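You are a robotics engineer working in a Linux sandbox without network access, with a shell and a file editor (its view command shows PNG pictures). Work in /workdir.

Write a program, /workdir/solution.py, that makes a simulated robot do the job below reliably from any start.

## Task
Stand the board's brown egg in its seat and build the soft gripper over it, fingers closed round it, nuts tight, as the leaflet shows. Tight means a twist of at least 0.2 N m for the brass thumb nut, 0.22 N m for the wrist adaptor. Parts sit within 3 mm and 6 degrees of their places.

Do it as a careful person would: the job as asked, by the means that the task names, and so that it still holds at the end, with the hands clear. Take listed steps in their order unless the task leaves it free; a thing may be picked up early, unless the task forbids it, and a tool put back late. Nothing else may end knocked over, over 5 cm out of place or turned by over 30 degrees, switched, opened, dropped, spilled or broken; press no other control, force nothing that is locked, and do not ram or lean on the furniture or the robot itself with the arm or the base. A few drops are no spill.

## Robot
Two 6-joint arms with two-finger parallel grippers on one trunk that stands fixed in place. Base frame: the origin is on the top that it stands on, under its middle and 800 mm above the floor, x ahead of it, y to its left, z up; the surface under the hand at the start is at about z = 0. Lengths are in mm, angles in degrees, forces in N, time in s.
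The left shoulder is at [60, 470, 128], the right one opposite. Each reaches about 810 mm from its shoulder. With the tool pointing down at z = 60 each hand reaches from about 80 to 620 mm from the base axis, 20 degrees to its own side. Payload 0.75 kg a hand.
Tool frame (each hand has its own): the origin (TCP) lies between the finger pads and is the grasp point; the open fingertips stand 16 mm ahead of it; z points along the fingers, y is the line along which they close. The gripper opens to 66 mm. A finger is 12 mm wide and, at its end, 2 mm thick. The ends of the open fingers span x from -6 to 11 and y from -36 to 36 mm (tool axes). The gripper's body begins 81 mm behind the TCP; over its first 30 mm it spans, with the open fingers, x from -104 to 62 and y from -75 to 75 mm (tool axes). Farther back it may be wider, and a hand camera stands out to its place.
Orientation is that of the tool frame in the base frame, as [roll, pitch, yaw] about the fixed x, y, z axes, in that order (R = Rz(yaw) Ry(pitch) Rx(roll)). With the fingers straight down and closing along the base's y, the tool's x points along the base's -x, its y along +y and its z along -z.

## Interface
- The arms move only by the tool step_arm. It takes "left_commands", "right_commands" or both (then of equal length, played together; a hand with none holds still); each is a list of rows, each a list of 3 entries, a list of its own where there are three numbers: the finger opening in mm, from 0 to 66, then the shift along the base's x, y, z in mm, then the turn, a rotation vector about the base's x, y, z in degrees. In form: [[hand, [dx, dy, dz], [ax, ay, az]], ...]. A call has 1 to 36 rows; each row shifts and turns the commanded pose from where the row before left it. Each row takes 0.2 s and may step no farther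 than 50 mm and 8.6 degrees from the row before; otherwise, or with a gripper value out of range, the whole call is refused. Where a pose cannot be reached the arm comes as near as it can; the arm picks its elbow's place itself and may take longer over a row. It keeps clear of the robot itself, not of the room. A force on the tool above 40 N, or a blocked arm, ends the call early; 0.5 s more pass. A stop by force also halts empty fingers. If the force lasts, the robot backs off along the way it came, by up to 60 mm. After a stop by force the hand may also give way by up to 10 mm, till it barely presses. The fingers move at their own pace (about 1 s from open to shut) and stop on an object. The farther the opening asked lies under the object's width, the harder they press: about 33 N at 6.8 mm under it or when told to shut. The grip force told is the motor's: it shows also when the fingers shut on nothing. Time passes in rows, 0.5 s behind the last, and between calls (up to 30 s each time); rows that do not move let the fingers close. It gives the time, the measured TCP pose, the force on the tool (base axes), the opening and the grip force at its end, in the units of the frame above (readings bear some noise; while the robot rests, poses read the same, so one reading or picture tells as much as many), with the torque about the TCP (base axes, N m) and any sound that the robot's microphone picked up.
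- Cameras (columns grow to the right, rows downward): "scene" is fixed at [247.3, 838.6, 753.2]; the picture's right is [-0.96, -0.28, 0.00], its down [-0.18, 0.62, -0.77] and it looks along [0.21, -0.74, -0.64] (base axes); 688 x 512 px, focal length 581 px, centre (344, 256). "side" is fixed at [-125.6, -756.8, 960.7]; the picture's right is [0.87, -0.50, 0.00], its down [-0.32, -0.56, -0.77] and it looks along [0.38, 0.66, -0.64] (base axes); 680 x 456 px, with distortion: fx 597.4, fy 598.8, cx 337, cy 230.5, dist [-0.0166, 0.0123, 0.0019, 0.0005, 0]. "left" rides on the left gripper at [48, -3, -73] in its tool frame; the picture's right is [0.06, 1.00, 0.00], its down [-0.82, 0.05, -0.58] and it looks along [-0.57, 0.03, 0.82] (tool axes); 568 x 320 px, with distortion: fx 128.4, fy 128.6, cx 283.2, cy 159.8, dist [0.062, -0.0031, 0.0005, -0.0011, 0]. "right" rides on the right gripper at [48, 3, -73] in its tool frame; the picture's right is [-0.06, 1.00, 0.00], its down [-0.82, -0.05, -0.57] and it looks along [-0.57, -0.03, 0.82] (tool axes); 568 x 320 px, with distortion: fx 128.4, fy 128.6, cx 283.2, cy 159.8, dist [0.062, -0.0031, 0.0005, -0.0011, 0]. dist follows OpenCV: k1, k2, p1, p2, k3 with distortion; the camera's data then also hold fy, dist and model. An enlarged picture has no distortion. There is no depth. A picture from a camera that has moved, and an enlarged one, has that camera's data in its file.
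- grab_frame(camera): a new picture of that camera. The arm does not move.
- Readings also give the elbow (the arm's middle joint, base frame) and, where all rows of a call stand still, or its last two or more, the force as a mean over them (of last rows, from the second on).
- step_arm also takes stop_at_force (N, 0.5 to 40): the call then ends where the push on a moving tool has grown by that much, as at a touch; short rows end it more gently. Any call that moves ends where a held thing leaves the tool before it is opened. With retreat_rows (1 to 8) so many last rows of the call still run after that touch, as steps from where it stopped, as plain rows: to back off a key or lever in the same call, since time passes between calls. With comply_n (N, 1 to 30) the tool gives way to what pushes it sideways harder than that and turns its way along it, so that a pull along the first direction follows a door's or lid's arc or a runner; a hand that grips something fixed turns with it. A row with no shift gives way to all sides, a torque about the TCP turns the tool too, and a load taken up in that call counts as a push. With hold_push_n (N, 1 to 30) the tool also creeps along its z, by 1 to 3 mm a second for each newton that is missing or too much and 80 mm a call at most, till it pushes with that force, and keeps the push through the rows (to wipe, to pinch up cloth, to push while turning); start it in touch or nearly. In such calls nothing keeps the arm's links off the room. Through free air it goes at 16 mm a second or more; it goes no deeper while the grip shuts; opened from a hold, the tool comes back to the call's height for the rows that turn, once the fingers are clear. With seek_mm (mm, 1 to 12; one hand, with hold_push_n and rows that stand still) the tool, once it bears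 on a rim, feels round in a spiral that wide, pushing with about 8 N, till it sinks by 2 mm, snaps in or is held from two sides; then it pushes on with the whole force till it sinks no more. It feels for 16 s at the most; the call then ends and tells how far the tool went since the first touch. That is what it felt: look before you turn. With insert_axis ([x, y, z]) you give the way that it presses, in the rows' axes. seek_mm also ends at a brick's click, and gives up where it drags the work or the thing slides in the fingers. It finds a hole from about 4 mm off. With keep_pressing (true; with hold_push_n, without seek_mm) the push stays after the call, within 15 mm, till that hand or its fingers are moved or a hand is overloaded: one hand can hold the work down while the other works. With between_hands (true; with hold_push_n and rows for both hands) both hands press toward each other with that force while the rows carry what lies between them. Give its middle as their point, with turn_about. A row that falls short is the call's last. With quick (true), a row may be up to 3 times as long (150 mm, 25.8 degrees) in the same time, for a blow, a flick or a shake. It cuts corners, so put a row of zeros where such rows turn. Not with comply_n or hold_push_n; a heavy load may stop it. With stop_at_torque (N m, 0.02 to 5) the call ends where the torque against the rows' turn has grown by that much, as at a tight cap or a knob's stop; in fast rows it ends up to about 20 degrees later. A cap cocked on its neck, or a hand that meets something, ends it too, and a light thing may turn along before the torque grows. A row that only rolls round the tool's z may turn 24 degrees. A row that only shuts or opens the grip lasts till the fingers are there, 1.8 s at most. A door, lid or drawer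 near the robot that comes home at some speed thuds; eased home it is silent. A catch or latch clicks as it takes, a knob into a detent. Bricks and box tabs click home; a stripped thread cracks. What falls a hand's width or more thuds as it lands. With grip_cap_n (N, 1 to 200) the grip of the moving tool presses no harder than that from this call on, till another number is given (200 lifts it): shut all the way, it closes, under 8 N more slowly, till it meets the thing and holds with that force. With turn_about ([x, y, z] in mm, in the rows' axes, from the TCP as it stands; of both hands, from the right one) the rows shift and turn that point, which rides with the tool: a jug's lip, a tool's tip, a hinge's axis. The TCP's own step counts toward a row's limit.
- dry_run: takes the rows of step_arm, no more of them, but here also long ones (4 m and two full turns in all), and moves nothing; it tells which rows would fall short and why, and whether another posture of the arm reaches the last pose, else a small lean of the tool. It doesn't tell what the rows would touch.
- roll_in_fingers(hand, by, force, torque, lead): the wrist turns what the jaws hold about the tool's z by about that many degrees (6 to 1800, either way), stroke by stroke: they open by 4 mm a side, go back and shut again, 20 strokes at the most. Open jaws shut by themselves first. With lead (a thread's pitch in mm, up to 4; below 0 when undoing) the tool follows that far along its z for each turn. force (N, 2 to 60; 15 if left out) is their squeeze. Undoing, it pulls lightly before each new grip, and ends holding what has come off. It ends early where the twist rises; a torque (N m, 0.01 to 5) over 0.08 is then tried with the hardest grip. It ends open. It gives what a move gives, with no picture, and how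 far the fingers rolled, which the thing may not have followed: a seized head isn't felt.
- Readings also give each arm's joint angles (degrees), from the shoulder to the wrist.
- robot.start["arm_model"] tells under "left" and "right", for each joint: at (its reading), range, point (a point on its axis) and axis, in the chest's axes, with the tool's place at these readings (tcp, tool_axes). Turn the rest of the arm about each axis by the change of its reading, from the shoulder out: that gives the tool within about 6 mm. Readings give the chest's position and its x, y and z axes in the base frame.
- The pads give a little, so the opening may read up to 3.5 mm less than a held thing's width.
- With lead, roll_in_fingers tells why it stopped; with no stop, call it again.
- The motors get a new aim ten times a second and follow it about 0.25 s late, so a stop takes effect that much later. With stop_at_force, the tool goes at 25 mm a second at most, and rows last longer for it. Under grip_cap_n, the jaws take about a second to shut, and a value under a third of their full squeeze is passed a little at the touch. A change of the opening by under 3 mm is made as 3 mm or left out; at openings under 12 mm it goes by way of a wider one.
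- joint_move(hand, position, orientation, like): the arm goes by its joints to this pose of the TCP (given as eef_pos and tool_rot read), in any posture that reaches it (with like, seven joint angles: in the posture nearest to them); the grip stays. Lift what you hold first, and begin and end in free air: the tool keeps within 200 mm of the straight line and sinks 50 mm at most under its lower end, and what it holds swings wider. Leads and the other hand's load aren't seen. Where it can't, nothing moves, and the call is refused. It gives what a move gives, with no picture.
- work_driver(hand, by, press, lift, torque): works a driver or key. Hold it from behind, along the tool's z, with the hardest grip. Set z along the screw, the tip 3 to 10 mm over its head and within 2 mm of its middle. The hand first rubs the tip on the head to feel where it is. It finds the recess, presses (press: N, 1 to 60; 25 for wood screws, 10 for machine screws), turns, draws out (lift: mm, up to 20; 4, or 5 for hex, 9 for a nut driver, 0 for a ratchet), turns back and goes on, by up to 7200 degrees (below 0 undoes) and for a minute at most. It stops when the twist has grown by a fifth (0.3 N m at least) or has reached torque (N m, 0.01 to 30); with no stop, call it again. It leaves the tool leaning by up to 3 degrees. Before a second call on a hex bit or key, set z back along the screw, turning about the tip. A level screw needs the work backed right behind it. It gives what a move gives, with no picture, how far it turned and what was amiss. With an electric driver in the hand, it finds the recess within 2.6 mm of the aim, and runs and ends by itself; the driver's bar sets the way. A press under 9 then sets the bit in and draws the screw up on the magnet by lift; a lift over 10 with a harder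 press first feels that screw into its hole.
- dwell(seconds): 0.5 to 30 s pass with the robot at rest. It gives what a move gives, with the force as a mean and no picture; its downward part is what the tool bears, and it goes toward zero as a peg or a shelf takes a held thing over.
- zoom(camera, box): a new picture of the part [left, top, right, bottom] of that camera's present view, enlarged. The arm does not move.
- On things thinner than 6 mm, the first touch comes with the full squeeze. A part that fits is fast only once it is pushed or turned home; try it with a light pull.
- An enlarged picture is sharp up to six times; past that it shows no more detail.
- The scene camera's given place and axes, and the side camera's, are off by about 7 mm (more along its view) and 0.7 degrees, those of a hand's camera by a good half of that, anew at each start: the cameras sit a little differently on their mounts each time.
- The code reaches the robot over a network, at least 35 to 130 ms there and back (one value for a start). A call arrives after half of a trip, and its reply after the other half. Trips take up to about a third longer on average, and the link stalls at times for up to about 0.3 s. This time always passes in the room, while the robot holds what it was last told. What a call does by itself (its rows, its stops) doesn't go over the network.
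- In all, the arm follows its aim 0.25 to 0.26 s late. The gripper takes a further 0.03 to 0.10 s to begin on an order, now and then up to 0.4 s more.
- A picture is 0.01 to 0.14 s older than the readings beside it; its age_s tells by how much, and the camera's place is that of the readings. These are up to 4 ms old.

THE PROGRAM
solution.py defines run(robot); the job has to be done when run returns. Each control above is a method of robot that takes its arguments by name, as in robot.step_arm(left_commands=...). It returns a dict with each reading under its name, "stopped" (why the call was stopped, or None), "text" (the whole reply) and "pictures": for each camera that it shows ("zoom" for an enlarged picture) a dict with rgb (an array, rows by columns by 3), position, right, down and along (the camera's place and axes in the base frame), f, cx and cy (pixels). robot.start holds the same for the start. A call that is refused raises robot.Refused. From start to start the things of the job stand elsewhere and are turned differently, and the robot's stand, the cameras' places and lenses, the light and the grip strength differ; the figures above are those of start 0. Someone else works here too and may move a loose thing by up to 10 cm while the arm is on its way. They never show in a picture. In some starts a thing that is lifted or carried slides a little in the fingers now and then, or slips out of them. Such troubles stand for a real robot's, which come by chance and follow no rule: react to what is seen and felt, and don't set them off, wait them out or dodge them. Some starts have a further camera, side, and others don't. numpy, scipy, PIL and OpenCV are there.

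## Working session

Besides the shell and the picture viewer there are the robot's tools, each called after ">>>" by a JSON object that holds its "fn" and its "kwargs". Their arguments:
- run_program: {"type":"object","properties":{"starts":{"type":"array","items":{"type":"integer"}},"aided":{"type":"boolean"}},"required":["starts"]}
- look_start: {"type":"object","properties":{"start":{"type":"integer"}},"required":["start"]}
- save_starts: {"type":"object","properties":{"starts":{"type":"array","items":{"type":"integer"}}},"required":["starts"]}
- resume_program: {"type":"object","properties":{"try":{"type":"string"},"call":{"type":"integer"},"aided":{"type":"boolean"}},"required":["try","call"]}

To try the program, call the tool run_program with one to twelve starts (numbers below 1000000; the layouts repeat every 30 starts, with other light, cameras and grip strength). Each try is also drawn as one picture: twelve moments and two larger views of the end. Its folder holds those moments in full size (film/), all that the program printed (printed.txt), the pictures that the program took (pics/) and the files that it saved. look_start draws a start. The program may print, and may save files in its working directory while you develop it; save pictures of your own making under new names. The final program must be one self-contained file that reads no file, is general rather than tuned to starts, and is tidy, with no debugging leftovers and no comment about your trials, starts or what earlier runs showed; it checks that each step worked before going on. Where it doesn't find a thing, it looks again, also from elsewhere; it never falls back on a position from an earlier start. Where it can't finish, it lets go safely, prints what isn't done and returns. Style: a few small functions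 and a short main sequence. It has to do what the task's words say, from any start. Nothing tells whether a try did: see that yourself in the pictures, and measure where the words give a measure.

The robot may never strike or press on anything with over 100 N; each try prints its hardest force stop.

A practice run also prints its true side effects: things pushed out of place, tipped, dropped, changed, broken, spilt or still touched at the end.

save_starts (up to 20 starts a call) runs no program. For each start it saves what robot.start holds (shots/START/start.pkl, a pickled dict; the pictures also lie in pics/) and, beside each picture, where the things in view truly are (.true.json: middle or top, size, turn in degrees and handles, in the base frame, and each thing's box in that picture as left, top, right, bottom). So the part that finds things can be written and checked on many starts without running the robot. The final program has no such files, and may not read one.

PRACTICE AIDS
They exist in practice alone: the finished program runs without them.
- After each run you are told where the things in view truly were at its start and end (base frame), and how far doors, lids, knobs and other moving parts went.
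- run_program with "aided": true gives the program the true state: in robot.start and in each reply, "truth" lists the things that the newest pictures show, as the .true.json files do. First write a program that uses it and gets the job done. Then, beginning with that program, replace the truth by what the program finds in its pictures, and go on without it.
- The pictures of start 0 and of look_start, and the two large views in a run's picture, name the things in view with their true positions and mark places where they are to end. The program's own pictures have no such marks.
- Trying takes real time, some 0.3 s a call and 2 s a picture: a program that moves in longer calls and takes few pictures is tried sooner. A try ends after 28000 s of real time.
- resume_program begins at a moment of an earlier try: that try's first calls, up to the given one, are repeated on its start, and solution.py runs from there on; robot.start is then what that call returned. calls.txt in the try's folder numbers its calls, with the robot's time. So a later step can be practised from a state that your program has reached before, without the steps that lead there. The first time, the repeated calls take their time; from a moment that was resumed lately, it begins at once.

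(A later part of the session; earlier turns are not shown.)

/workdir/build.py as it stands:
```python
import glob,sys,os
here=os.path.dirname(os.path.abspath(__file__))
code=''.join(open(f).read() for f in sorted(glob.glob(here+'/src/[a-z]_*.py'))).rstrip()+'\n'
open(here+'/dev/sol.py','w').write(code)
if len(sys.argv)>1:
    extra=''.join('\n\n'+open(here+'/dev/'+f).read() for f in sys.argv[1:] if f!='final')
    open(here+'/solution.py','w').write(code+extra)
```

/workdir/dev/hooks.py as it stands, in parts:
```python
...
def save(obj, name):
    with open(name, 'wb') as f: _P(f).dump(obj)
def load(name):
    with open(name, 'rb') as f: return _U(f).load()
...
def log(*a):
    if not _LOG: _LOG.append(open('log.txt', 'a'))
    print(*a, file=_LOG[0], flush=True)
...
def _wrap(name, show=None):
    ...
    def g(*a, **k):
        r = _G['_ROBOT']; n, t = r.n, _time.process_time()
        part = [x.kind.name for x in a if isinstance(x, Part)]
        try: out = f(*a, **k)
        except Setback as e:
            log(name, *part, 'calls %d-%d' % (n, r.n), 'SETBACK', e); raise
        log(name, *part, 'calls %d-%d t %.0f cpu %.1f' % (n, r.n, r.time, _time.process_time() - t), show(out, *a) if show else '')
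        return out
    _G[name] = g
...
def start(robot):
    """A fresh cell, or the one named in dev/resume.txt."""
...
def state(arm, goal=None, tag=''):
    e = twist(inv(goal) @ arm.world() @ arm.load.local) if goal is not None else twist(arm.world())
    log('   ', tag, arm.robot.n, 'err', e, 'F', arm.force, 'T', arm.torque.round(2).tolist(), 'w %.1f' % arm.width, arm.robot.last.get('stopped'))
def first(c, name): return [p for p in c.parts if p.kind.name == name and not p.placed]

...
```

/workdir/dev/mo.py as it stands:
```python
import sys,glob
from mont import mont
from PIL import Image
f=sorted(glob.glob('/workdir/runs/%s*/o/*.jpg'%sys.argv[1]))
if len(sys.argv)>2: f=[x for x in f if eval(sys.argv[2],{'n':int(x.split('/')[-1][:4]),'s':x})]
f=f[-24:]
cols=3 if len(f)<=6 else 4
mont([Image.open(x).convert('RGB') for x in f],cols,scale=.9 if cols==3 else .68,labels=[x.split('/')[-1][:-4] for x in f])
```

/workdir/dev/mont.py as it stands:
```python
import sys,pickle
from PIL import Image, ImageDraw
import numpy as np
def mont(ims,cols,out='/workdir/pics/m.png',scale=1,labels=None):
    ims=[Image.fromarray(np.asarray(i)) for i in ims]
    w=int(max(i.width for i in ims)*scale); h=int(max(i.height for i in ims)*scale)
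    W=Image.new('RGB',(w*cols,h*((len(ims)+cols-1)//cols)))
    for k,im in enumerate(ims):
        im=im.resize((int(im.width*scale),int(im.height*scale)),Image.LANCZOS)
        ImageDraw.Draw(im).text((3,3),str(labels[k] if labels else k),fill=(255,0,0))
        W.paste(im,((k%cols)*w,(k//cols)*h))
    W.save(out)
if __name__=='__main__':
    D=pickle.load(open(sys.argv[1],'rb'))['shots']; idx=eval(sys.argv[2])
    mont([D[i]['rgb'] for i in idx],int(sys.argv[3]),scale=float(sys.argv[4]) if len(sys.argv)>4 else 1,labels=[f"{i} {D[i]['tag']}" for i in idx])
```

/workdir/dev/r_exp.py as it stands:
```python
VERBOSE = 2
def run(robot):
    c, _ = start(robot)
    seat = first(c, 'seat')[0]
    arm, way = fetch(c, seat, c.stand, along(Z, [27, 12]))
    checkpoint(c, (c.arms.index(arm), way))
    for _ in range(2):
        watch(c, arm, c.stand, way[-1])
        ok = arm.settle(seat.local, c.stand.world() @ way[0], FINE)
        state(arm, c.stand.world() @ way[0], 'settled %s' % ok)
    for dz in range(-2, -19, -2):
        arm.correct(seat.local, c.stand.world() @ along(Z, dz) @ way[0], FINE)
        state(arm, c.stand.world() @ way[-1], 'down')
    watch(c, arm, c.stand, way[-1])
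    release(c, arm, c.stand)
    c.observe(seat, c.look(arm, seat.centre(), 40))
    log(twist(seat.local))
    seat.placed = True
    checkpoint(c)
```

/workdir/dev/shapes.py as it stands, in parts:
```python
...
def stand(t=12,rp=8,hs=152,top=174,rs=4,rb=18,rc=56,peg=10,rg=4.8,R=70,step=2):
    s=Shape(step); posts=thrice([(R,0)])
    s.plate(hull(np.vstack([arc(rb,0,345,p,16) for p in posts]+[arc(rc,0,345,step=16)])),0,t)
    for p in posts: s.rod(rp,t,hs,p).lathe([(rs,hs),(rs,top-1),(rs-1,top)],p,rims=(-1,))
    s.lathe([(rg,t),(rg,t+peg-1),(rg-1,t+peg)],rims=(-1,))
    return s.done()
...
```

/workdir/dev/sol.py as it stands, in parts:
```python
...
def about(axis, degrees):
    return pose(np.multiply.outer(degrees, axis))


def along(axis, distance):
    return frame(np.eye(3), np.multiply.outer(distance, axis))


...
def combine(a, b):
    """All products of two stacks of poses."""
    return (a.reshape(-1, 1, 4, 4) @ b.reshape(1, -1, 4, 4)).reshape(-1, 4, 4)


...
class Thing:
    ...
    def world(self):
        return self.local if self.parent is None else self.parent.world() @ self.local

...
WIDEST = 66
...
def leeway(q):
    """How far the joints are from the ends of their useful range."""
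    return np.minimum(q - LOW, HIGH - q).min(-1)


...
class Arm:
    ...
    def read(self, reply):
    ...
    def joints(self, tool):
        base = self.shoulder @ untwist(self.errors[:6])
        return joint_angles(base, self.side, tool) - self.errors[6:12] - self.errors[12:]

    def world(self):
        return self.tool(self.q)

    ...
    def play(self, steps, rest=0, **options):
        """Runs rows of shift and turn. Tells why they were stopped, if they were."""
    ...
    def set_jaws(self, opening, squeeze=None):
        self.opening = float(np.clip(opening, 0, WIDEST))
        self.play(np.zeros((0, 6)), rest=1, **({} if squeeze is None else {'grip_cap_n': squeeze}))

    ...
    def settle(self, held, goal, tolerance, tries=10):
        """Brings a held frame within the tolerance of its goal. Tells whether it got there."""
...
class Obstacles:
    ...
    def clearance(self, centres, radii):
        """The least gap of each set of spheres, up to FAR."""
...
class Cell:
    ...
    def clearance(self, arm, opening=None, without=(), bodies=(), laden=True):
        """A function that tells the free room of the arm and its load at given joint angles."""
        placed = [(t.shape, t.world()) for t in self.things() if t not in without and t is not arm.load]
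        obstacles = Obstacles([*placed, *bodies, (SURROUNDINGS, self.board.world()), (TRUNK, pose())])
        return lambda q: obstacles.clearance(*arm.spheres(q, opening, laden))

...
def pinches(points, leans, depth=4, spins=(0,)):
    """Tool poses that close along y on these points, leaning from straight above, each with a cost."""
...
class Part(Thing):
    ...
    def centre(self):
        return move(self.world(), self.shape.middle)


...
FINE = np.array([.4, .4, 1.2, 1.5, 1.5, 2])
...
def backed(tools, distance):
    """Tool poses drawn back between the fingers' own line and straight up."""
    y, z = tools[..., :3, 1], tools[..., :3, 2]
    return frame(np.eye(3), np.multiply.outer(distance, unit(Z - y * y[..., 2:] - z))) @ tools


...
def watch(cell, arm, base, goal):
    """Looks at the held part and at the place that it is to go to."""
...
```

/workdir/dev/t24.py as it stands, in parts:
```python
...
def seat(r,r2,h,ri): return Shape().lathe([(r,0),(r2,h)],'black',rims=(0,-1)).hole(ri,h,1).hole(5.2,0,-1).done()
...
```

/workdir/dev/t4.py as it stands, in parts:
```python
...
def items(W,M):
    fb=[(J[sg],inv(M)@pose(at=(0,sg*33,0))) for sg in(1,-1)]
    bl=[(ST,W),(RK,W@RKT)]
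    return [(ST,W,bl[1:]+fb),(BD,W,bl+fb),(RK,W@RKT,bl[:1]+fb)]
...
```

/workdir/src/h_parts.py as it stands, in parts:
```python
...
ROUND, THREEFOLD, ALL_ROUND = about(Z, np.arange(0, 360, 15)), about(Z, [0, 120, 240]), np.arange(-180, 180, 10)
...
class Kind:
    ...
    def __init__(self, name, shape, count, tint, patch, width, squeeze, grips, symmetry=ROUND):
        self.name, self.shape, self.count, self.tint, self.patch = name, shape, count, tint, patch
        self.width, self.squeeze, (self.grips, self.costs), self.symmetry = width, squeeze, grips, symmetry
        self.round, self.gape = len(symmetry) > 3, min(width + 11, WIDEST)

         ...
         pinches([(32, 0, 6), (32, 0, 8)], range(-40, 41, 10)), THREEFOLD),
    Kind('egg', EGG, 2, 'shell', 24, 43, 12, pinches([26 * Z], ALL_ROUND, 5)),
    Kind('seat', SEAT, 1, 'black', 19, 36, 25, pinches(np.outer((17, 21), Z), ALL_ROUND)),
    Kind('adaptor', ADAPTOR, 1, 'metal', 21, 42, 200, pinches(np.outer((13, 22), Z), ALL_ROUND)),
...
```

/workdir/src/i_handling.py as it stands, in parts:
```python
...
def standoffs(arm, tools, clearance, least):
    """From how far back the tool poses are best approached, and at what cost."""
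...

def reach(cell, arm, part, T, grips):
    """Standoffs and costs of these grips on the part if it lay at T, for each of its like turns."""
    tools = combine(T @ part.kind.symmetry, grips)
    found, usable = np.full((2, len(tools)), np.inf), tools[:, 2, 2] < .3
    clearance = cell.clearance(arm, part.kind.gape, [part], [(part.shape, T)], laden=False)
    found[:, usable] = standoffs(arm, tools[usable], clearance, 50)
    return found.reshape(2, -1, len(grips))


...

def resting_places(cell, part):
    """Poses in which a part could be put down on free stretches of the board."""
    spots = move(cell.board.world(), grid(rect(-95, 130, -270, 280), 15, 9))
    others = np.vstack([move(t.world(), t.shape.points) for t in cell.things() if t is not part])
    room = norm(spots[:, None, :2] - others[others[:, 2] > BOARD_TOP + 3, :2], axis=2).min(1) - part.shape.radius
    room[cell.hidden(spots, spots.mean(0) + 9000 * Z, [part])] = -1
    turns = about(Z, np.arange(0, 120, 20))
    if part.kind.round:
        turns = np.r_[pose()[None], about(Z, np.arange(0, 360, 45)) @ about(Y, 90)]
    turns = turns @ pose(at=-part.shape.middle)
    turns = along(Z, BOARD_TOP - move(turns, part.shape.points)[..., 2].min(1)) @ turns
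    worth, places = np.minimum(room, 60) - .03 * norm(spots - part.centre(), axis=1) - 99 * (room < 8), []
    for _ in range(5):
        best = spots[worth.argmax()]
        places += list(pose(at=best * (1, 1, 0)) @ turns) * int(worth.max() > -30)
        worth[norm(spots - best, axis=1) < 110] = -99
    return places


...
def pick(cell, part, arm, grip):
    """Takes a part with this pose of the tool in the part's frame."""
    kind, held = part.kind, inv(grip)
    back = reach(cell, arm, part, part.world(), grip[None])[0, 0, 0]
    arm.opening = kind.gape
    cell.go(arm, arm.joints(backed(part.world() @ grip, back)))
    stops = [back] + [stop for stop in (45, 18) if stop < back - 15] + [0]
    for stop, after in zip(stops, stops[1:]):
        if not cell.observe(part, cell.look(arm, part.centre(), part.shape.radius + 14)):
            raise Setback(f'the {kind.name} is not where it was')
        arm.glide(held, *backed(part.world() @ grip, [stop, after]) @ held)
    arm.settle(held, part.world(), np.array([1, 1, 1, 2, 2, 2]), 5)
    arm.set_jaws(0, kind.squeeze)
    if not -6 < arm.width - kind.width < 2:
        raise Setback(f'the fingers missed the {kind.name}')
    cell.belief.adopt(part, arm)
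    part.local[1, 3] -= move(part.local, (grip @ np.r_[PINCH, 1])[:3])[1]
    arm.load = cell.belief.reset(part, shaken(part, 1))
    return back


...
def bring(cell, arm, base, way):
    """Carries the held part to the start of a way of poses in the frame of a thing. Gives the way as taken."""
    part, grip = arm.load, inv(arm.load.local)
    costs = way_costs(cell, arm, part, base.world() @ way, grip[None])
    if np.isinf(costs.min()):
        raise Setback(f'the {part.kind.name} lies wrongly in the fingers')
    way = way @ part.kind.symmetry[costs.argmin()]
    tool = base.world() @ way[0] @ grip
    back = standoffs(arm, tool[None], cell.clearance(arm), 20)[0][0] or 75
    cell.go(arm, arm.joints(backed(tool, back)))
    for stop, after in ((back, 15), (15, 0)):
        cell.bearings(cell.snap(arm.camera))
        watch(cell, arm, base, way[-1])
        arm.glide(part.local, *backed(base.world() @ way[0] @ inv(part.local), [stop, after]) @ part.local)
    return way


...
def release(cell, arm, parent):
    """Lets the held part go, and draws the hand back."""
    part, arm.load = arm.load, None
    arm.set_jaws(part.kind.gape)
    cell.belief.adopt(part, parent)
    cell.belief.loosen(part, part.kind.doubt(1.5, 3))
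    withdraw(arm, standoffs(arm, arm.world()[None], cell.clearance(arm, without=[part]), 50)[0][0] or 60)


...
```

View /workdir/pics/m.png

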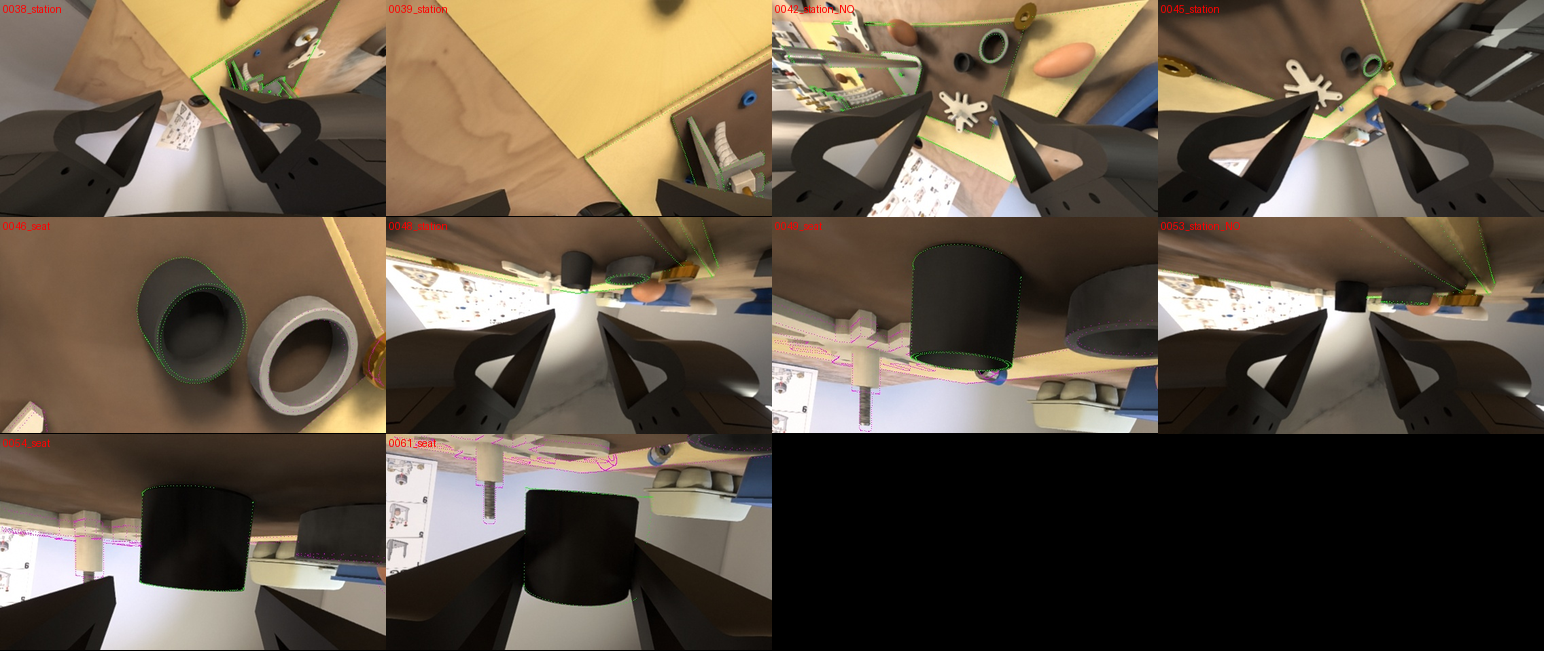

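```bash
cd /workdir; python3 - <<'E'
p='dev/hooks.py'; s=open(p).read()
s=s.replace("""log(name, *part, 'calls %d-%d' % (n, r.n), 'SETBACK', e); raise""","""log(name, *part, 'calls %d-%d' % (n, r.n), 'SETBACK', e)
            if isinstance(a[0], Cell) and not os.path.exists('ck_%d.pkl' % r.n): save((a[0], None), 'ck_%d.pkl' % r.n)
            raise""")
open(p,'w').write(s)
E
python3 build.py; cat > dev/t25.py <<'E'
from sol import *
exec(open('hooks.py').read())
c,_=load('../runs/025_start16/ck_39.pkl')
for name,z in (('seat',12),('egg',28)):
  p=first(c,name)[-1]
  print(name,p.centre())
  for arm in c.arms:
    for op in (p.kind.width+11,p.kind.width+5,p.kind.width):
      out=[]
      for lean in range(-100,101,10):
        g=pinches([(19 if name=='seat' else 26)*Z],[lean])[0]
        tools=combine(c.stand.world()@along(Z,z)@about(Z,np.arange(0,360,3)),g)
        best=np.full(len(tools),99.)
        for b in (0,8,20,35):
            q=arm.joints(backed(tools,b)); ok=leeway(q)>1
            r=c.clearance(arm,op,[p],laden=False)(q); best=np.minimum(best,np.where(ok,r,-99))
        out.append('%d:%.0f@%d'%(lean,best.max(),3*best.argmax()) if best.max()>-9 else '')
      print(' ',arm.name,op,' '.join(o for o in out if o))
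E
cd dev; python3 t25.py
```

```text
seat [259.2 252.6  42.4]
  left 47 -60:-2@180 -50:-6@180 -40:-7@60 -10:-4@141 0:-2@300 10:-4@198 40:-9@0 50:-7@0 60:-4@240 70:1@240
  left 41 -60:-1@180 -50:-3@180 -40:-4@60 -10:-4@141 0:-2@300 10:-4@198 40:-6@0 50:-4@0 60:-1@0 70:3@240
  left 36 -60:-1@180 -50:-0@180 -40:-2@180 -10:-4@141 0:-2@300 10:-4@198 40:-4@0 50:-1@0 60:1@0 70:3@240
  right 47 -60:-2@180 -50:-6@180 -40:-7@180 -10:-4@219 10:-4@78 40:-9@0 50:-7@0 60:-4@0 70:-4@3
  right 41 -60:-1@180 -50:-3@180 -40:-4@180 -10:-4@219 10:-4@78 40:-6@120 50:-4@0 60:-1@0 70:-3@6
  right 36 -60:-1@180 -50:-0@180 -40:-2@180 -10:-4@219 10:-4@78 40:-4@0 50:-1@0 60:1@0 70:-3@6
egg [215.9 111.   48. ]
  left 54 -70:-6@180 -60:-4@180 -50:-9@60 -10:-4@99 0:-2@300 10:-4@198 20:-6@207 60:-6@36 70:-1@240 80:3@315
  left 48 -70:-6@180 -60:-2@180 -50:-6@60 -40:-8@180 -10:-4@99 0:-2@300 10:-4@198 20:-6@207 50:-7@240 60:-4@0 70:1@240 80:4@240
  left 43 -70:-6@180 -60:-0@180 -50:-4@180 -40:-5@60 -10:-4@99 0:-2@300 10:-4@198 20:-6@207 40:-7@0 50:-5@0 60:-2@240 70:3@240 80:6@0
  right 54 -70:-6@180 -60:-4@180 -50:-9@180 -10:-4@219 10:-4@78 20:-6@33 60:-6@36 70:-1@0 80:3@45
  right 48 -70:-6@180 -60:-2@180 -50:-6@180 -40:-8@180 -10:-4@219 10:-4@78 20:-6@33 50:-7@0 60:-4@0 70:1@0 80:3@0
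  right 43 -70:-6@180 -60:-0@180 -50:-4@180 -40:-5@180 -10:-4@219 10:-4@78 20:-6@33 40:-7@120 50:-5@0 60:-2@0 70:3@0 80:3@357
```

```bash
cd /workdir; ls runs/025_start16/film | head -20; tail -25 runs/025_start16/calls.txt | cut -c1-150
```

```text
00_0s.png
01_11s.png
02_26s.png
03_33s.png
04_38s.png
05_43s.png
06_55s.png
07_62s.png
08_95s.png
09_101s.png
10_113s.png
11_115s.png
37 61.8 s step_arm
38 61.8 s grab_frame
39 62.1 s zoom
40 95.2 s step_arm
41 97.8 s step_arm
42 97.9 s grab_frame
43 98.0 s zoom
44 101.5 s step_arm
45 101.5 s grab_frame
46 101.7 s zoom
47 107.2 s step_arm
48 107.2 s grab_frame
49 107.4 s zoom
50 108.5 s step_arm
51 109.2 s step_arm
52 110.0 s step_arm
53 110.0 s grab_frame
54 110.2 s zoom
55 111.1 s step_arm
56 111.8 s step_arm
57 113.2 s step_arm
58 113.9 s step_arm
59 114.7 s step_arm
60 115.4 s step_arm
61 115.5 s zoom
```

View /workdir/runs/025_start16/film.png

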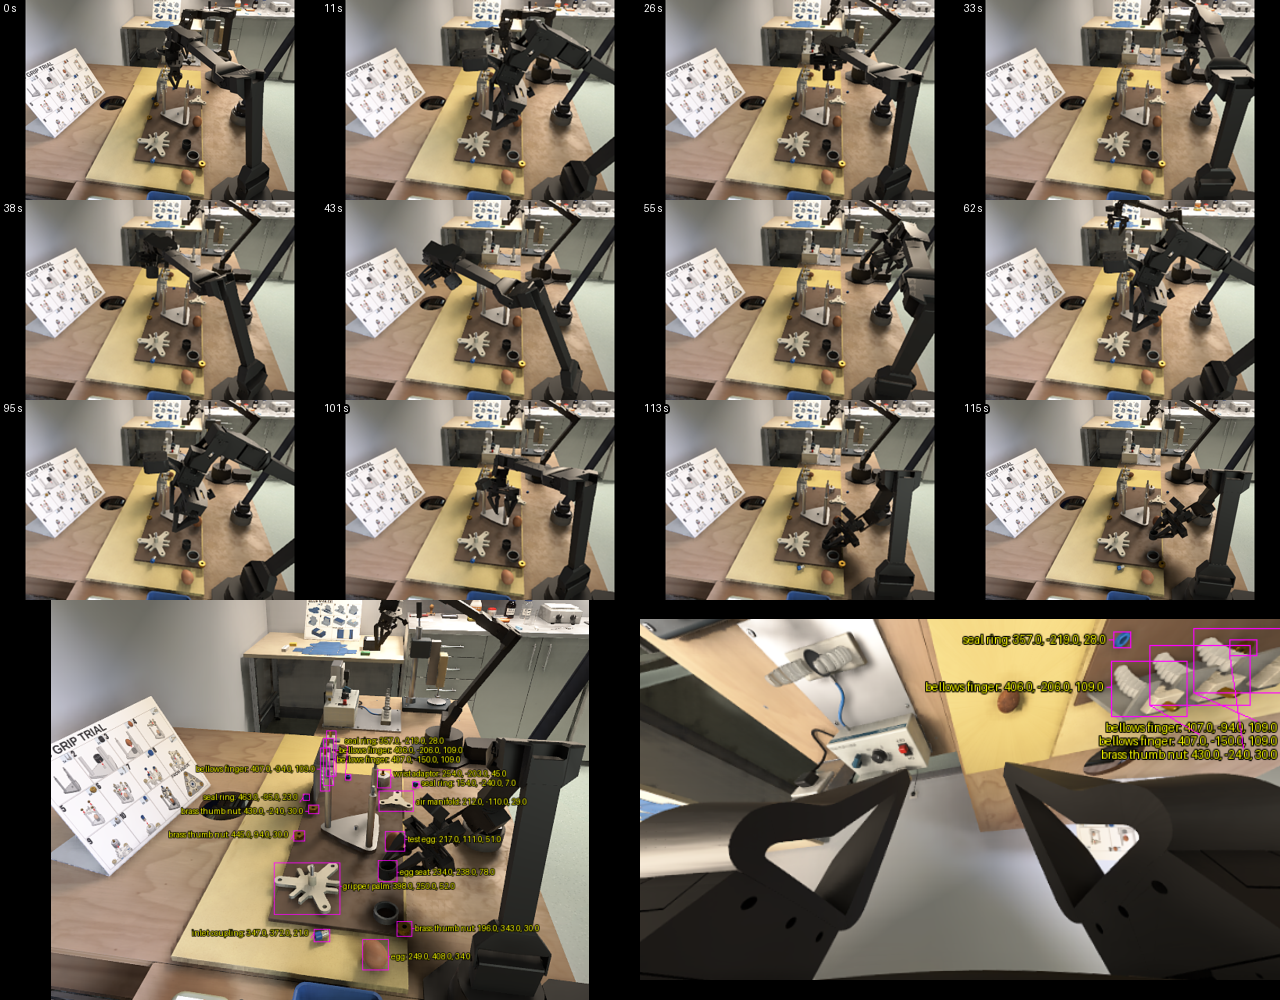

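```bash
cd /workdir; python3 - <<'E'
p='src/h_parts.py'; s=open(p).read()
s=s.replace("self.round, self.gape = len(symmetry) > 3, min(width + 11, WIDEST)","self.round, self.gape, self.ajar = len(symmetry) > 3, width + 11, width + 5")
s=s.replace("pinches([26 * Z], ALL_ROUND, 5))","pinches([26 * Z], [*ALL_ROUND, 75, 85], 5))")
s=s.replace("pinches(np.outer((17, 21), Z), ALL_ROUND)),","pinches(np.outer((20, 23, 16), Z), [*ALL_ROUND, 65, 75])),")
open(p,'w').write(s)
p='src/i_handling.py'; s=open(p).read()
a=s.index("def reach(");b=s.index("def resting_places")
s=s[:a]+'''def reach(cell, arm, part, T, grips, opening, slack=0):
    """Standoffs and costs of these grips on the part if it lay at T, for each of its like turns."""
    tools = combine(T @ part.kind.symmetry, grips)
    found, usable = np.full((2, len(tools)), np.inf), tools[:, 2, 2] < .3
    clearance = cell.clearance(arm, opening, [part], [(part.shape, T)], laden=False)
    found[:, usable] = standoffs(arm, tools[usable], lambda q: clearance(q) + slack, 50)
    return found.reshape(2, -1, len(grips))


def way_costs(cell, arm, part, way, grips, slack=0):
    """The same costs for a part that is led along a way of poses and let go at the last."""
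    costs = reach(cell, arm, part, way[-1], grips, part.kind.ajar if len(way) > 1 else part.kind.gape, slack)[1]
    clearance = cell.clearance(arm, part.kind.width, [part], laden=False)
    for T in way[:-1]:
        tools = combine(T @ part.kind.symmetry, grips)[np.isfinite(costs).ravel()]
        costs[np.isfinite(costs)] += .5 * standoffs(arm, tools, lambda q: clearance(q) + slack, 0)[1]
    return costs


'''+s[b:]
s=s.replace("reach(cell, arm, part, part.world(), grip[None])[0, 0, 0]","reach(cell, arm, part, part.world(), grip[None], kind.gape)[0, 0, 0]")
s=s.replace("base.world() @ way, grip[None])","base.world() @ way, grip[None], slack=3)")
s=s.replace("    arm.set_jaws(part.kind.gape)\n    cell.belief.adopt","    arm.set_jaws(part.kind.ajar)\n    cell.belief.adopt")
open(p,'w').write(s)
E
echo "025_start16 39" > dev/resume.txt; python3 build.py hooks.py r_exp.py
```

```text
(no output)
```

>>> {"fn": "resume_program", "kwargs": {"try": "025_start16", "call": 39}}

```text
start 16: the program ran to its end; ended at 116 s after 57 calls; force stops 0; side effects: none; picture: runs/026_start16/film.png
truly, at the start (base frame, mm): egg seat middle [258.0, 254.0, 37.0], turned 134.0 degrees; test egg middle [217.0, 111.0, 51.0], turned -9.0 degrees; gripper palm middle [398.0, 250.0, 52.0], turned -90.0 degrees; bellows finger middle [407.0, -94.0, 109.0], turned 0.0 degrees; seal ring middle [463.0, -95.0, 23.0], turned -53.0 degrees; bellows finger middle [407.0, -150.0, 109.0], turned 0.0 degrees; seal ring middle [154.0, -240.0, 7.0], turned 41.0 degrees; bellows finger middle [407.0, -206.0, 109.0], turned 0.0 degrees; seal ring middle [357.0, -219.0, 28.0], turned -179.0 degrees; air manifold middle [212.0, -110.0, 29.0], turned -5.0 degrees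; brass thumb nut middle [196.0, 343.0, 30.0], turned -177.0 degrees; brass thumb nut middle [445.0, 94.0, 30.0], turned -130.0 degrees; brass thumb nut middle [430.0, -24.0, 30.0], turned -4.0 degrees; wrist adaptor middle [254.0, -203.0, 45.0], turned -31.0 degrees; inlet coupling middle [379.0, 348.0, 31.0], turned -110.0 degrees; trial stand middle [326.0, 50.0, 110.0], turned -90.0 degrees
truly, at the end (base frame, mm): egg seat middle [310.0, 49.0, 49.0], turned -5.0 degrees; test egg middle [217.0, 110.0, 51.0], turned -9.0 degrees; gripper palm middle [398.0, 249.0, 52.0], turned -90.0 degrees; bellows finger middle [407.0, -95.0, 109.0], turned 0.0 degrees; seal ring middle [462.0, -96.0, 23.0], turned -55.0 degrees; bellows finger middle [407.0, -151.0, 109.0], turned 0.0 degrees; seal ring middle [154.0, -240.0, 7.0], turned 41.0 degrees; bellows finger middle [407.0, -207.0, 109.0], turned 0.0 degrees; seal ring middle [358.0, -220.0, 28.0], turned -179.0 degrees; air manifold middle [213.0, -111.0, 29.0], turned -5.0 degrees; brass thumb nut middle [196.0, 342.0, 30.0], turned -177.0 degrees; brass thumb nut middle [445.0, 93.0, 30.0], turned -130.0 degrees; brass thumb nut middle [430.0, -25.0, 30.0], turned -4.0 degrees; wrist adaptor middle [255.0, -204.0, 45.0], turned -31.0 degrees; inlet coupling middle [350.0, 367.0, 21.0], turned -56.0 degrees; trial stand middle [327.0, 49.0, 110.0], turned -90.0 degrees
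truly, parts that move: left soft finger upper link turns from 0 (shut) to 40 (open) degrees: -0.1 at the start, -0.1 to -0.1 on the way, -0.1 at the end
```

```bash
cd /workdir; grep -v jaws runs/026_start16/log.txt | cut -c1-200; cd dev; python3 mo.py 026 'n>57'; head -5 ../runs/026_start16/calls.txt;  tail -3 ../runs/026_start16/calls.txt
```

```text
   see 42 left station False score 0.80 seen 595 sur 67 step [-0.6  2.4  2.   0.2  0.2 -0. ] doubt [1.5 0.9 1.2 0.2 0.2 0.2]
   see 45 left station True score 0.87 seen 182 sur 2 step [-0.7  0.9 -0.2  0.1  0.1  0.1] doubt [1.2 1.  0.9 0.2 0.2 0.2]
   see 46 left seat True score 0.66 seen 287 sur 1 step [-0.3  0.7  0.2 -1.1 -0.1  0. ] doubt [1.6 1.7 1.5 2.5 2.5 0.1]
confirm seat calls 39-46 t 72 cpu 1.5 [-52.4 203.4  15.8] tilt 3
plan seat calls 46-46 t 72 cpu 0.3 left theta 70 tilt 68 rest None
   see 48 left station True score 0.68 seen 244 sur 26 step [-1.1  1.4  0.5 -0.   0.5  0.2] doubt [0.9 1.2 1.1 0.2 0.2 0.2]
   see 49 left seat True score 0.75 seen 243 sur 29 step [ 0.1  0.1 -1.5  2.4 -0.2 -0. ] doubt [0.4 0.8 1.1 0.5 0.5 0.1]
   see 53 left station False score 0.59 seen 208 sur 10 step [-0.7  1.1 -0.8  0.3  0.2  0. ] doubt [0.6 0.9 0.8 0.2 0.1 0.1]
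   see 54 left seat True score 0.88 seen 125 sur 8 step [-0.2  0.4 -0.4  1.1  0.2 -0. ] doubt [0.5 0.8 0.5 0.4 0.4 0.1]
pick seat calls 46-58 t 84 cpu 0.8 back 50 width 31.2 off [-1.6 -0.1 -1.3 -0.5 -0.1 -0.2]
   see 62 left seat True score 0.64 seen 116 sur 13 step [ 1.6 -0.7  0.5  1.6 -2.3 -0. ] doubt [1.5 1.1 1.3 2.7 3.7 0.1]
   see 65 left station True score 0.80 seen 302 sur 33 step [ 1.1  1.9  0.   0.2  0.1 -0.3] doubt [0.9 0.7 0.9 0.2 0.2 0.2]
   see 66 left seat True score 0.72 seen 96 sur 2 step [ 0.1 -0.  -0.2  0.1  0.3 -0. ] doubt [0.8 0.5 0.3 0.8 1.  0. ]
   see 66 left stand True score 0.84 seen 239 sur 1 step [ 0.1  0.1 -0.  -0.1  0.  -0.1] doubt [1.5 1.5 0.2 0.1 0.1 0.8]
   see 69 left station True score 0.79 seen 292 sur 5 step [ 0.3  0.2 -0.3  0.1  0.  -0.1] doubt [0.6 0.4 0.6 0.1 0.1 0.1]
   see 70 left seat True score 0.76 seen 104 sur 3 step [ 0.2 -0.2  0.  -0.4  0.1 -0. ] doubt [0.7 0.4 0.3 0.7 0.9 0. ]
   see 70 left stand True score 0.84 seen 210 sur 5 step [-0.2 -0.   0.2 -0.1  0.  -0.1] doubt [0.2 0.2 0.2 0.1 0.1 0.1]
bring calls 62-72 t 100 cpu 1.8 
CHECKPOINT 72
   see 73 left seat True score 0.76 seen 110 sur 3 step [-0.2  0.3 -0.1  0.6  0.5  0. ] doubt [0.7 0.4 0.3 0.7 0.9 0. ]
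   see 73 left stand True score 0.85 seen 151 sur 0 step [-0.1 -0.  -0.  -0.   0.  -0. ] doubt [0.5 0.4 0.5 0.1 0.1 0.1]
    settled True 78 err [ 0.2 -0.2  0.   0.6 -0.2 -0.6] F [-2.9  1.9  1.5] T [0.06, -0.03, 0.13] w 31.0 None
   see 79 left seat True score 0.70 seen 111 sur 1 step [-0.2 -0.1 -0.2 -0.1  0.6 -0. ] doubt [0.6 0.4 0.3 0.7 0.9 0. ]
   see 79 left stand True score 0.86 seen 151 sur 2 step [-0.3  0.1 -0.2 -0.  -0.  -0.1] doubt [0.3 0.3 0.3 0.1 0.1 0.1]
    settled True 79 err [-0.2 -0.   0.3  0.5  0.2 -0.6] F [-2.9  1.9  1.5] T [0.06, -0.03, 0.13] w 31.0 None
    down 80 err [-0.9 -0.5 12.2  0.4  0.3 -0.5] F [-2.4  1.7  1.9] T [0.08, 0.01, 0.08] w 31.0 None
    down 81 err [-0.8 -0.8 10.7  0.3  0.1 -0.5] F [-3.3  4.1  3.3] T [0.06, -0.01, -0.1] w 31.0 None
    down 82 err [-1.3  0.6 10.5  0.3  0.  -0.3] F [-3.3  3.8  3.9] T [0.08, 0.08, -0.08] w 31.0 None
    down 83 err [-1.2  0.7 10.1  0.3 -0.4 -0.5] F [-4.5  4.9  6.5] T [0.06, -0.09, 0.02] w 31.0 None
    down 84 err [-1.1  0.7  9.4  0.3 -0.8 -0.4] F [-4.1  6.9 11. ] T [0.22, 0.06, 0.07] w 31.1 None
    down 85 err [-0.9  1.4  9.   0.5 -1.3 -0.7] F [-8.5 12.2 17.4] T [0.31, 0.16, 0.02] w 31.3 None
    down 86 err [-0.4  2.6  8.6  0.6 -2.  -1.3] F [-9.5 14.8 23.6] T [0.4, 0.25, 0.05] w 31.4 None
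    down 87 err [-0.4  5.7  8.8  0.9 -1.  -0.6] F [-2.2  9.1 23.2] T [0.1, 0.66, -0.36] w 31.4 None
    down 88 err [-0.6  6.2  8.4  1.4  0.   0.7] F [ 0.3  4.7 26.7] T [0.01, 0.6, -0.41] w 31.3 None
   see 89 left seat True score 0.78 seen 101 sur 8 step [-0.5 -0.4  0.5 -1.3  0.7  0. ] doubt [0.6 0.4 0.3 0.7 0.9 0. ]
   see 89 left stand True score 0.86 seen 124 sur 8 step [ 0.5  0.2 -1.3  0.1  0.   0.1] doubt [0.7 0.5 0.7 0.1 0.2 0.1]
release calls 89-94 t 116 cpu 0.0 
   see 95 left station True score 0.81 seen 335 sur 7 step [ 0.4  0.1  0.2  0.1  0.1 -0.1] doubt [0.8 0.6 0.8 0.1 0.2 0.1]
   see 96 left seat True score 0.79 seen 199 sur 37 step [ 1.9 -2.3  7.9 -3.8  5.6 -0. ] doubt [1.8 1.7 1.5 3.  3.  0.1]
[   0.2    0.4    9.7    8.2    8.7 -148.6]
CHECKPOINT 96
1 11.1 s step_arm
2 13.9 s step_arm
3 18.8 s step_arm
4 18.8 s grab_frame
5 19.5 s zoom
94 115.8 s step_arm
95 115.9 s grab_frame
96 116.1 s zoom
```

View /workdir/pics/m.png

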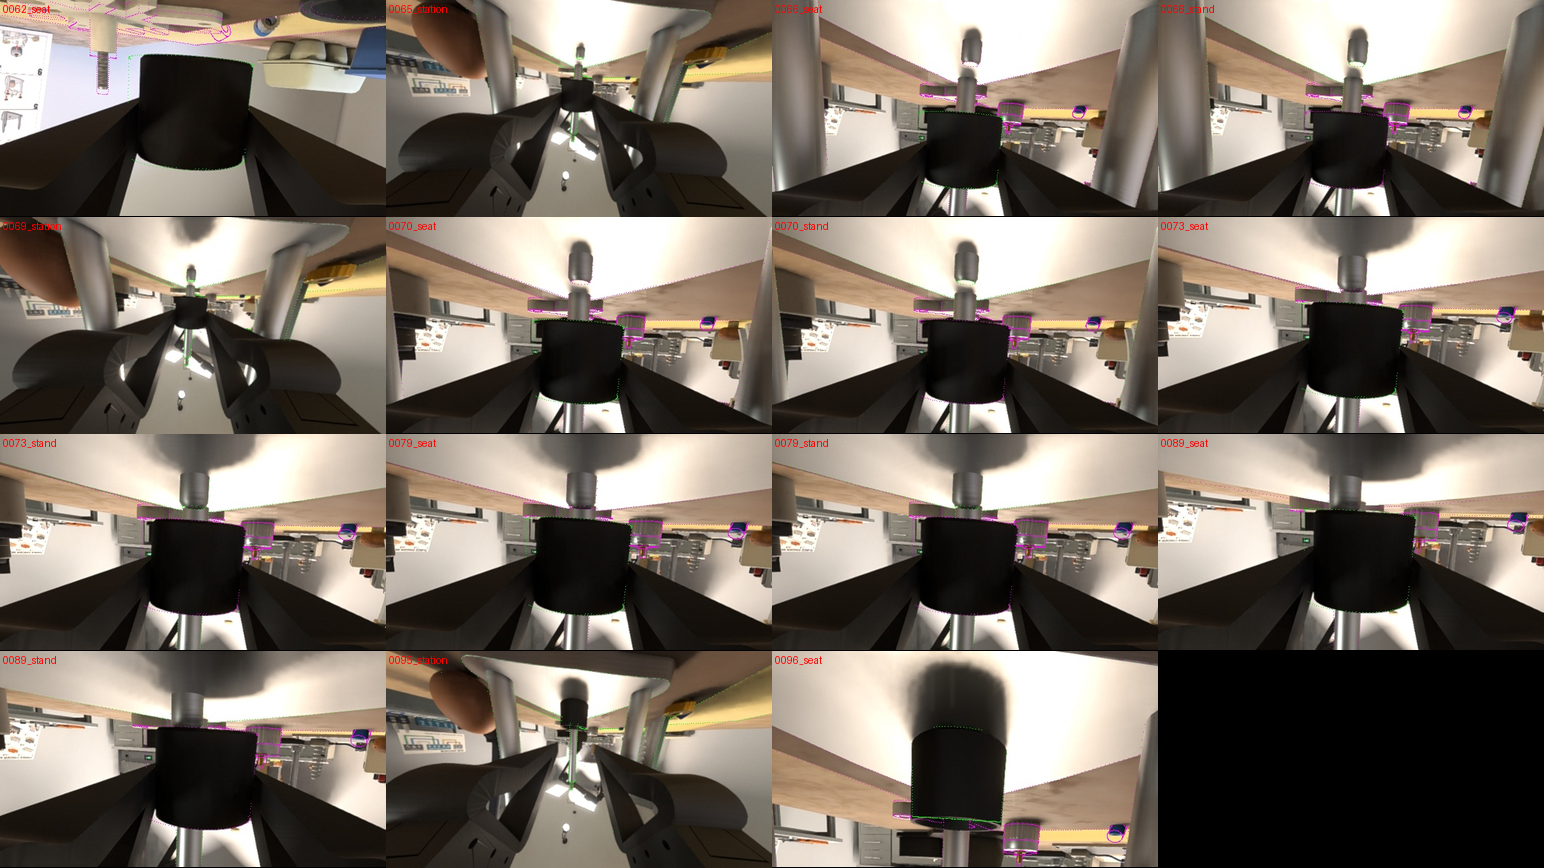

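```bash
cd /workdir/dev; cat mont.py; python3 - <<'E'
from mont import mont
from PIL import Image
import glob
f=[glob.glob('../runs/026_start16/o/%s*'%k)[0] for k in ('0054_seat','0062_seat','0073_seat','0089_seat')]
mont([Image.open(x).convert('RGB') for x in f],2,scale=1.4)
E
```

```text
import sys,pickle
from PIL import Image, ImageDraw
import numpy as np
def mont(ims,cols,out='/workdir/pics/m.png',scale=1,labels=None):
    ims=[Image.fromarray(np.asarray(i)) for i in ims]
    w=int(max(i.width for i in ims)*scale); h=int(max(i.height for i in ims)*scale)
    W=Image.new('RGB',(w*cols,h*((len(ims)+cols-1)//cols)))
    for k,im in enumerate(ims):
        im=im.resize((int(im.width*scale),int(im.height*scale)),Image.LANCZOS)
        ImageDraw.Draw(im).text((3,3),str(labels[k] if labels else k),fill=(255,0,0))
        W.paste(im,((k%cols)*w,(k//cols)*h))
    W.save(out)
if __name__=='__main__':
    D=pickle.load(open(sys.argv[1],'rb'))['shots']; idx=eval(sys.argv[2])
    mont([D[i]['rgb'] for i in idx],int(sys.argv[3]),scale=float(sys.argv[4]) if len(sys.argv)>4 else 1,labels=[f"{i} {D[i]['tag']}" for i in idx])
```

View /workdir/pics/m.png

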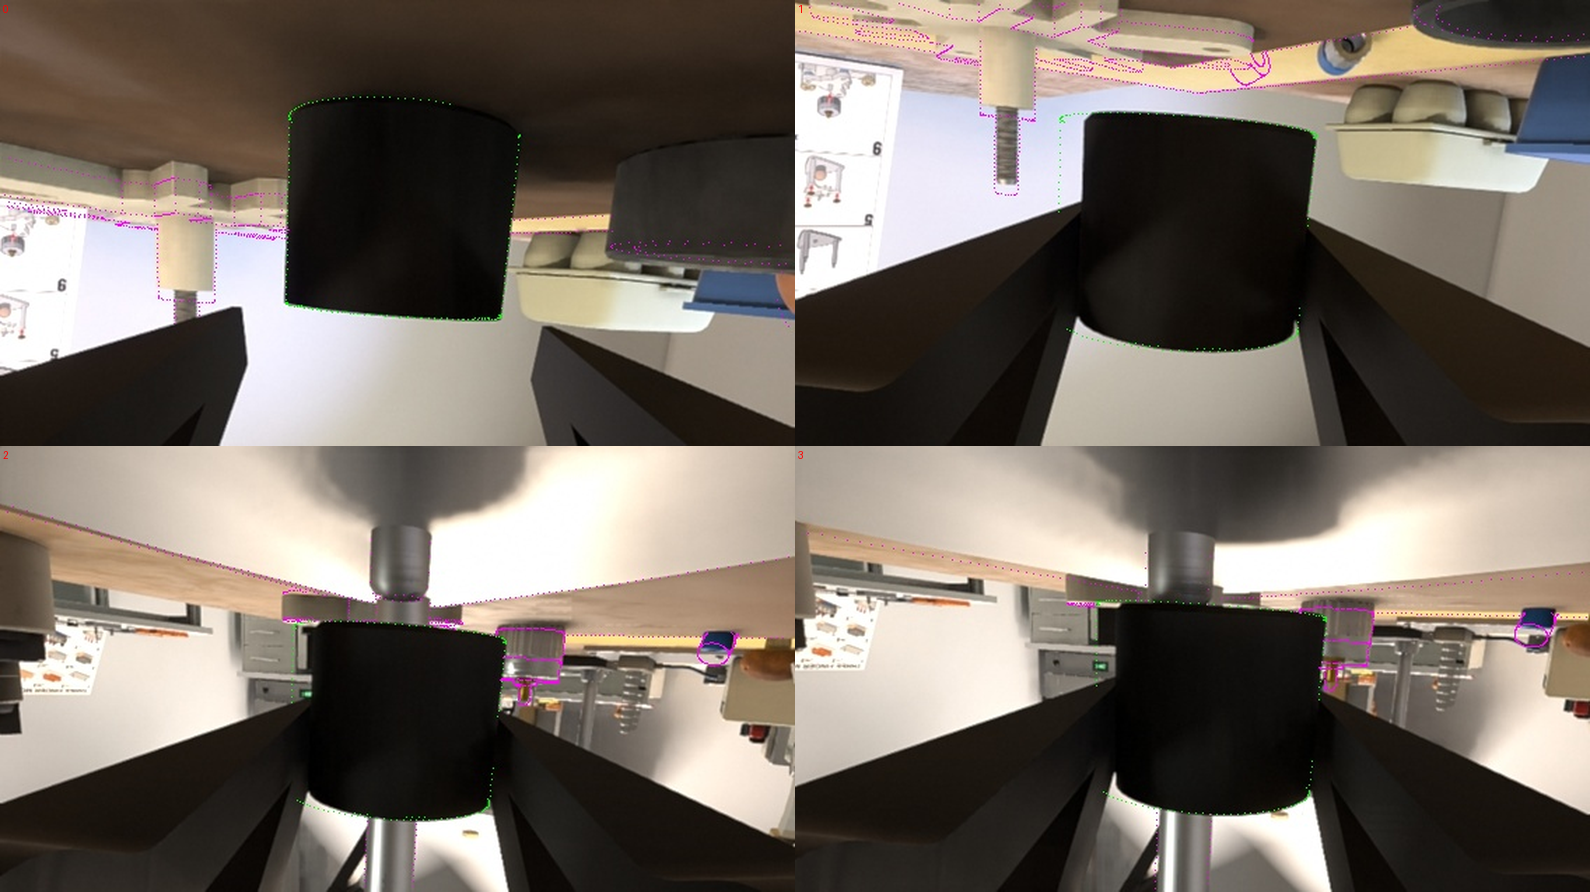

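```bash
cd /workdir; cat > dev/r_exp.py <<'E'
VERBOSE = 1
def run(robot):
    c, (k, way) = start(robot)
    arm = c.arms[k]; seat = arm.load
    ok = arm.settle(seat.local, c.stand.world() @ along(Z, -2) @ way[0], FINE)
    state(arm, c.stand.world() @ way[-1], 'settled %s' % ok)
    t = c.robot.time
    arm.play(np.zeros((0, 6)), rest=2, hold_push_n=6, seek_mm=4, insert_axis=[0, 0, -1])
    state(arm, c.stand.world() @ way[-1], 'seek')
    log(c.robot.time - t, c.robot.last['text'])
    log({k: v for k, v in c.robot.last.items() if k not in ('text', 'pictures')}.keys())
    watch(c, arm, c.stand, way[-1])
E
echo "026_start16 72" > dev/resume.txt; python3 build.py hooks.py r_exp.py
```

```text
(no output)
```

>>> {"fn": "resume_program", "kwargs": {"try": "026_start16", "call": 72}}

```text
start 16: the program ran to its end; ended at 116 s after 7 calls; force stops 0; side effects: trial seat is still touched; picture: runs/027_start16/film.png
truly, at the start (base frame, mm): egg seat middle [258.0, 254.0, 37.0], turned 134.0 degrees; test egg middle [217.0, 111.0, 51.0], turned -9.0 degrees; gripper palm middle [398.0, 250.0, 52.0], turned -90.0 degrees; bellows finger middle [407.0, -94.0, 109.0], turned 0.0 degrees; seal ring middle [463.0, -95.0, 23.0], turned -53.0 degrees; bellows finger middle [407.0, -150.0, 109.0], turned 0.0 degrees; seal ring middle [154.0, -240.0, 7.0], turned 41.0 degrees; bellows finger middle [407.0, -206.0, 109.0], turned 0.0 degrees; seal ring middle [357.0, -219.0, 28.0], turned -179.0 degrees; air manifold middle [212.0, -110.0, 29.0], turned -5.0 degrees; brass thumb nut middle [196.0, 343.0, 30.0], turned -177.0 degrees; brass thumb nut middle [445.0, 94.0, 30.0], turned -130.0 degrees; brass thumb nut middle [430.0, -24.0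, 30.0], turned -4.0 degrees; wrist adaptor middle [254.0, -203.0, 45.0], turned -31.0 degrees; inlet coupling middle [379.0, 348.0, 31.0], turned -110.0 degrees; trial stand middle [326.0, 50.0, 110.0], turned -90.0 degrees
truly, at the end (base frame, mm): egg seat middle [310.0, 51.0, 49.0], turned -16.0 degrees; test egg middle [217.0, 111.0, 51.0], turned -9.0 degrees; gripper palm middle [398.0, 251.0, 51.0], turned -90.0 degrees; bellows finger middle [406.0, -94.0, 108.0], turned 0.0 degrees; seal ring middle [461.0, -95.0, 23.0], turned -58.0 degrees; bellows finger middle [406.0, -150.0, 108.0], turned 0.0 degrees; seal ring middle [154.0, -240.0, 7.0], turned 41.0 degrees; bellows finger middle [406.0, -206.0, 108.0], turned 0.0 degrees; seal ring middle [357.0, -219.0, 27.0], turned -179.0 degrees; air manifold middle [212.0, -110.0, 28.0], turned -5.0 degrees; brass thumb nut middle [196.0, 343.0, 30.0], turned -177.0 degrees; brass thumb nut middle [445.0, 94.0, 30.0], turned -130.0 degrees; brass thumb nut middle [430.0, -24.0, 30.0], turned -4.0 degrees; wrist adaptor middle [254.0, -203.0, 45.0], turned -31.0 degrees; inlet coupling middle [350.0, 368.0, 21.0], turned -56.0 degrees; trial stand middle [326.0, 50.0, 109.0], turned -90.0 degrees
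truly, parts that move: air pump switch slides from 0 (shut) to 16 (open) mm: 0 at the start, 0 to 0 on the way, 0 at the end
```

```bash
cd /workdir; grep -v jaws runs/027_start16/log.txt | cut -c1-600
```

```text
    settled True 77 err [ 0.2  0.1 12.9  0.6 -0.1 -0.7] F [ 0.9 -1.1 -0.7] T [-0.04, -0.08, 0.14] w 31.0 None
    seek 78 err [ 1.9 -2.1  0.4  2.5 -1.4 -0.4] F [-2.6  1.9  2. ] T [0.07, -0.13, 0.02] w 34.4 stopped in row 2 (left hand): it sank and bears again, or is held from two sides; the commanded pose is now the measured one
11.399999999999991 time: 115.6
left_eef_pos: [308.6, 60.6, 57.8]
left_tool_rot: [168.0, 68.4, 44.5]
left_wrist_force: [-2.6, 1.9, 2.0]
left_mean force: [-0.33, -0.88, 7.06]
left_wrist_torque: [0.07, -0.13, 0.02]
left_grip_width: 34.4
left_grip_force: 30.0
left_joint angles: [35.9, 34.4, 0.0, 100.6, 76.8, 73.0, -137.1]
left_elbow: [236.9, 342.1, 342.0]
right_eef_pos: [296.2, -502.8, 361.9]
right_tool_rot: [-178.5, 19.6, 172.4]
right_wrist_force: [1.2, -0.6, 1.6]
right_mean force: [0.67, -0.38, 0.47]
right_wrist_torque: [0.01, 0.1, 0.04]
right_grip_width: 66.0
right_grip_force: 0.1
right_joint angles: [-6.3, -29.8, 0.0, 93.7, -2.0, 96.6, 1.0]
right_elbow: [-36.9, -458.8, 418.0]
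left joints allow a turn about the tool's z of: [30.0, -310.0]
the left tool went since the first touch: [-2.4, 2.1, -9.5]
chest position: [-0.1, 0.0, 127.8]
chest axes: [[1.0, 0.0, 0.0], [0.0, 1.0, 0.0], [0.0, 0.0, 1.0]]
stopped in row 2 (left hand): it sank and bears again, or is held from two sides; the commanded pose is now the measured one
dict_keys(['stopped', 'time', 'left_eef_pos', 'left_tool_rot', 'left_wrist_force', 'left_mean force', 'left_wrist_torque', 'left_grip_width', 'left_grip_force', 'left_joint angles', 'left_elbow', 'right_eef_pos', 'right_tool_rot', 'right_wrist_force', 'right_mean force', 'right_wrist_torque', 'right_grip_width', 'right_grip_force', 'right_joint angles', 'right_elbow', "left joints allow a turn about the tool's z of", 'the left tool went since the first touch', 'chest position', 'chest axes', 'stopped in row 2 (left hand)'])
   see 79 left seat False score 0.46 seen 94 sur 6 step [-0.3  0.2  0.1  1.3 -1.  -0. ] doubt [0.7 0.4 0.3 0.7 0.9 0. ]
   see 79 left seat True score 0.82 seen 81 sur 4 step [-1.6  1.3 -0.5 -0.   2.1  0. ] doubt [3.  2.1 2.5 5.3 7.3 0. ]
   see 79 left stand True score 0.79 seen 107 sur 5 step [-0.7  0.4 -0.7 -0.1  0.1 -0.1] doubt [0.7 0.5 0.7 0.1 0.2 0.2]
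```

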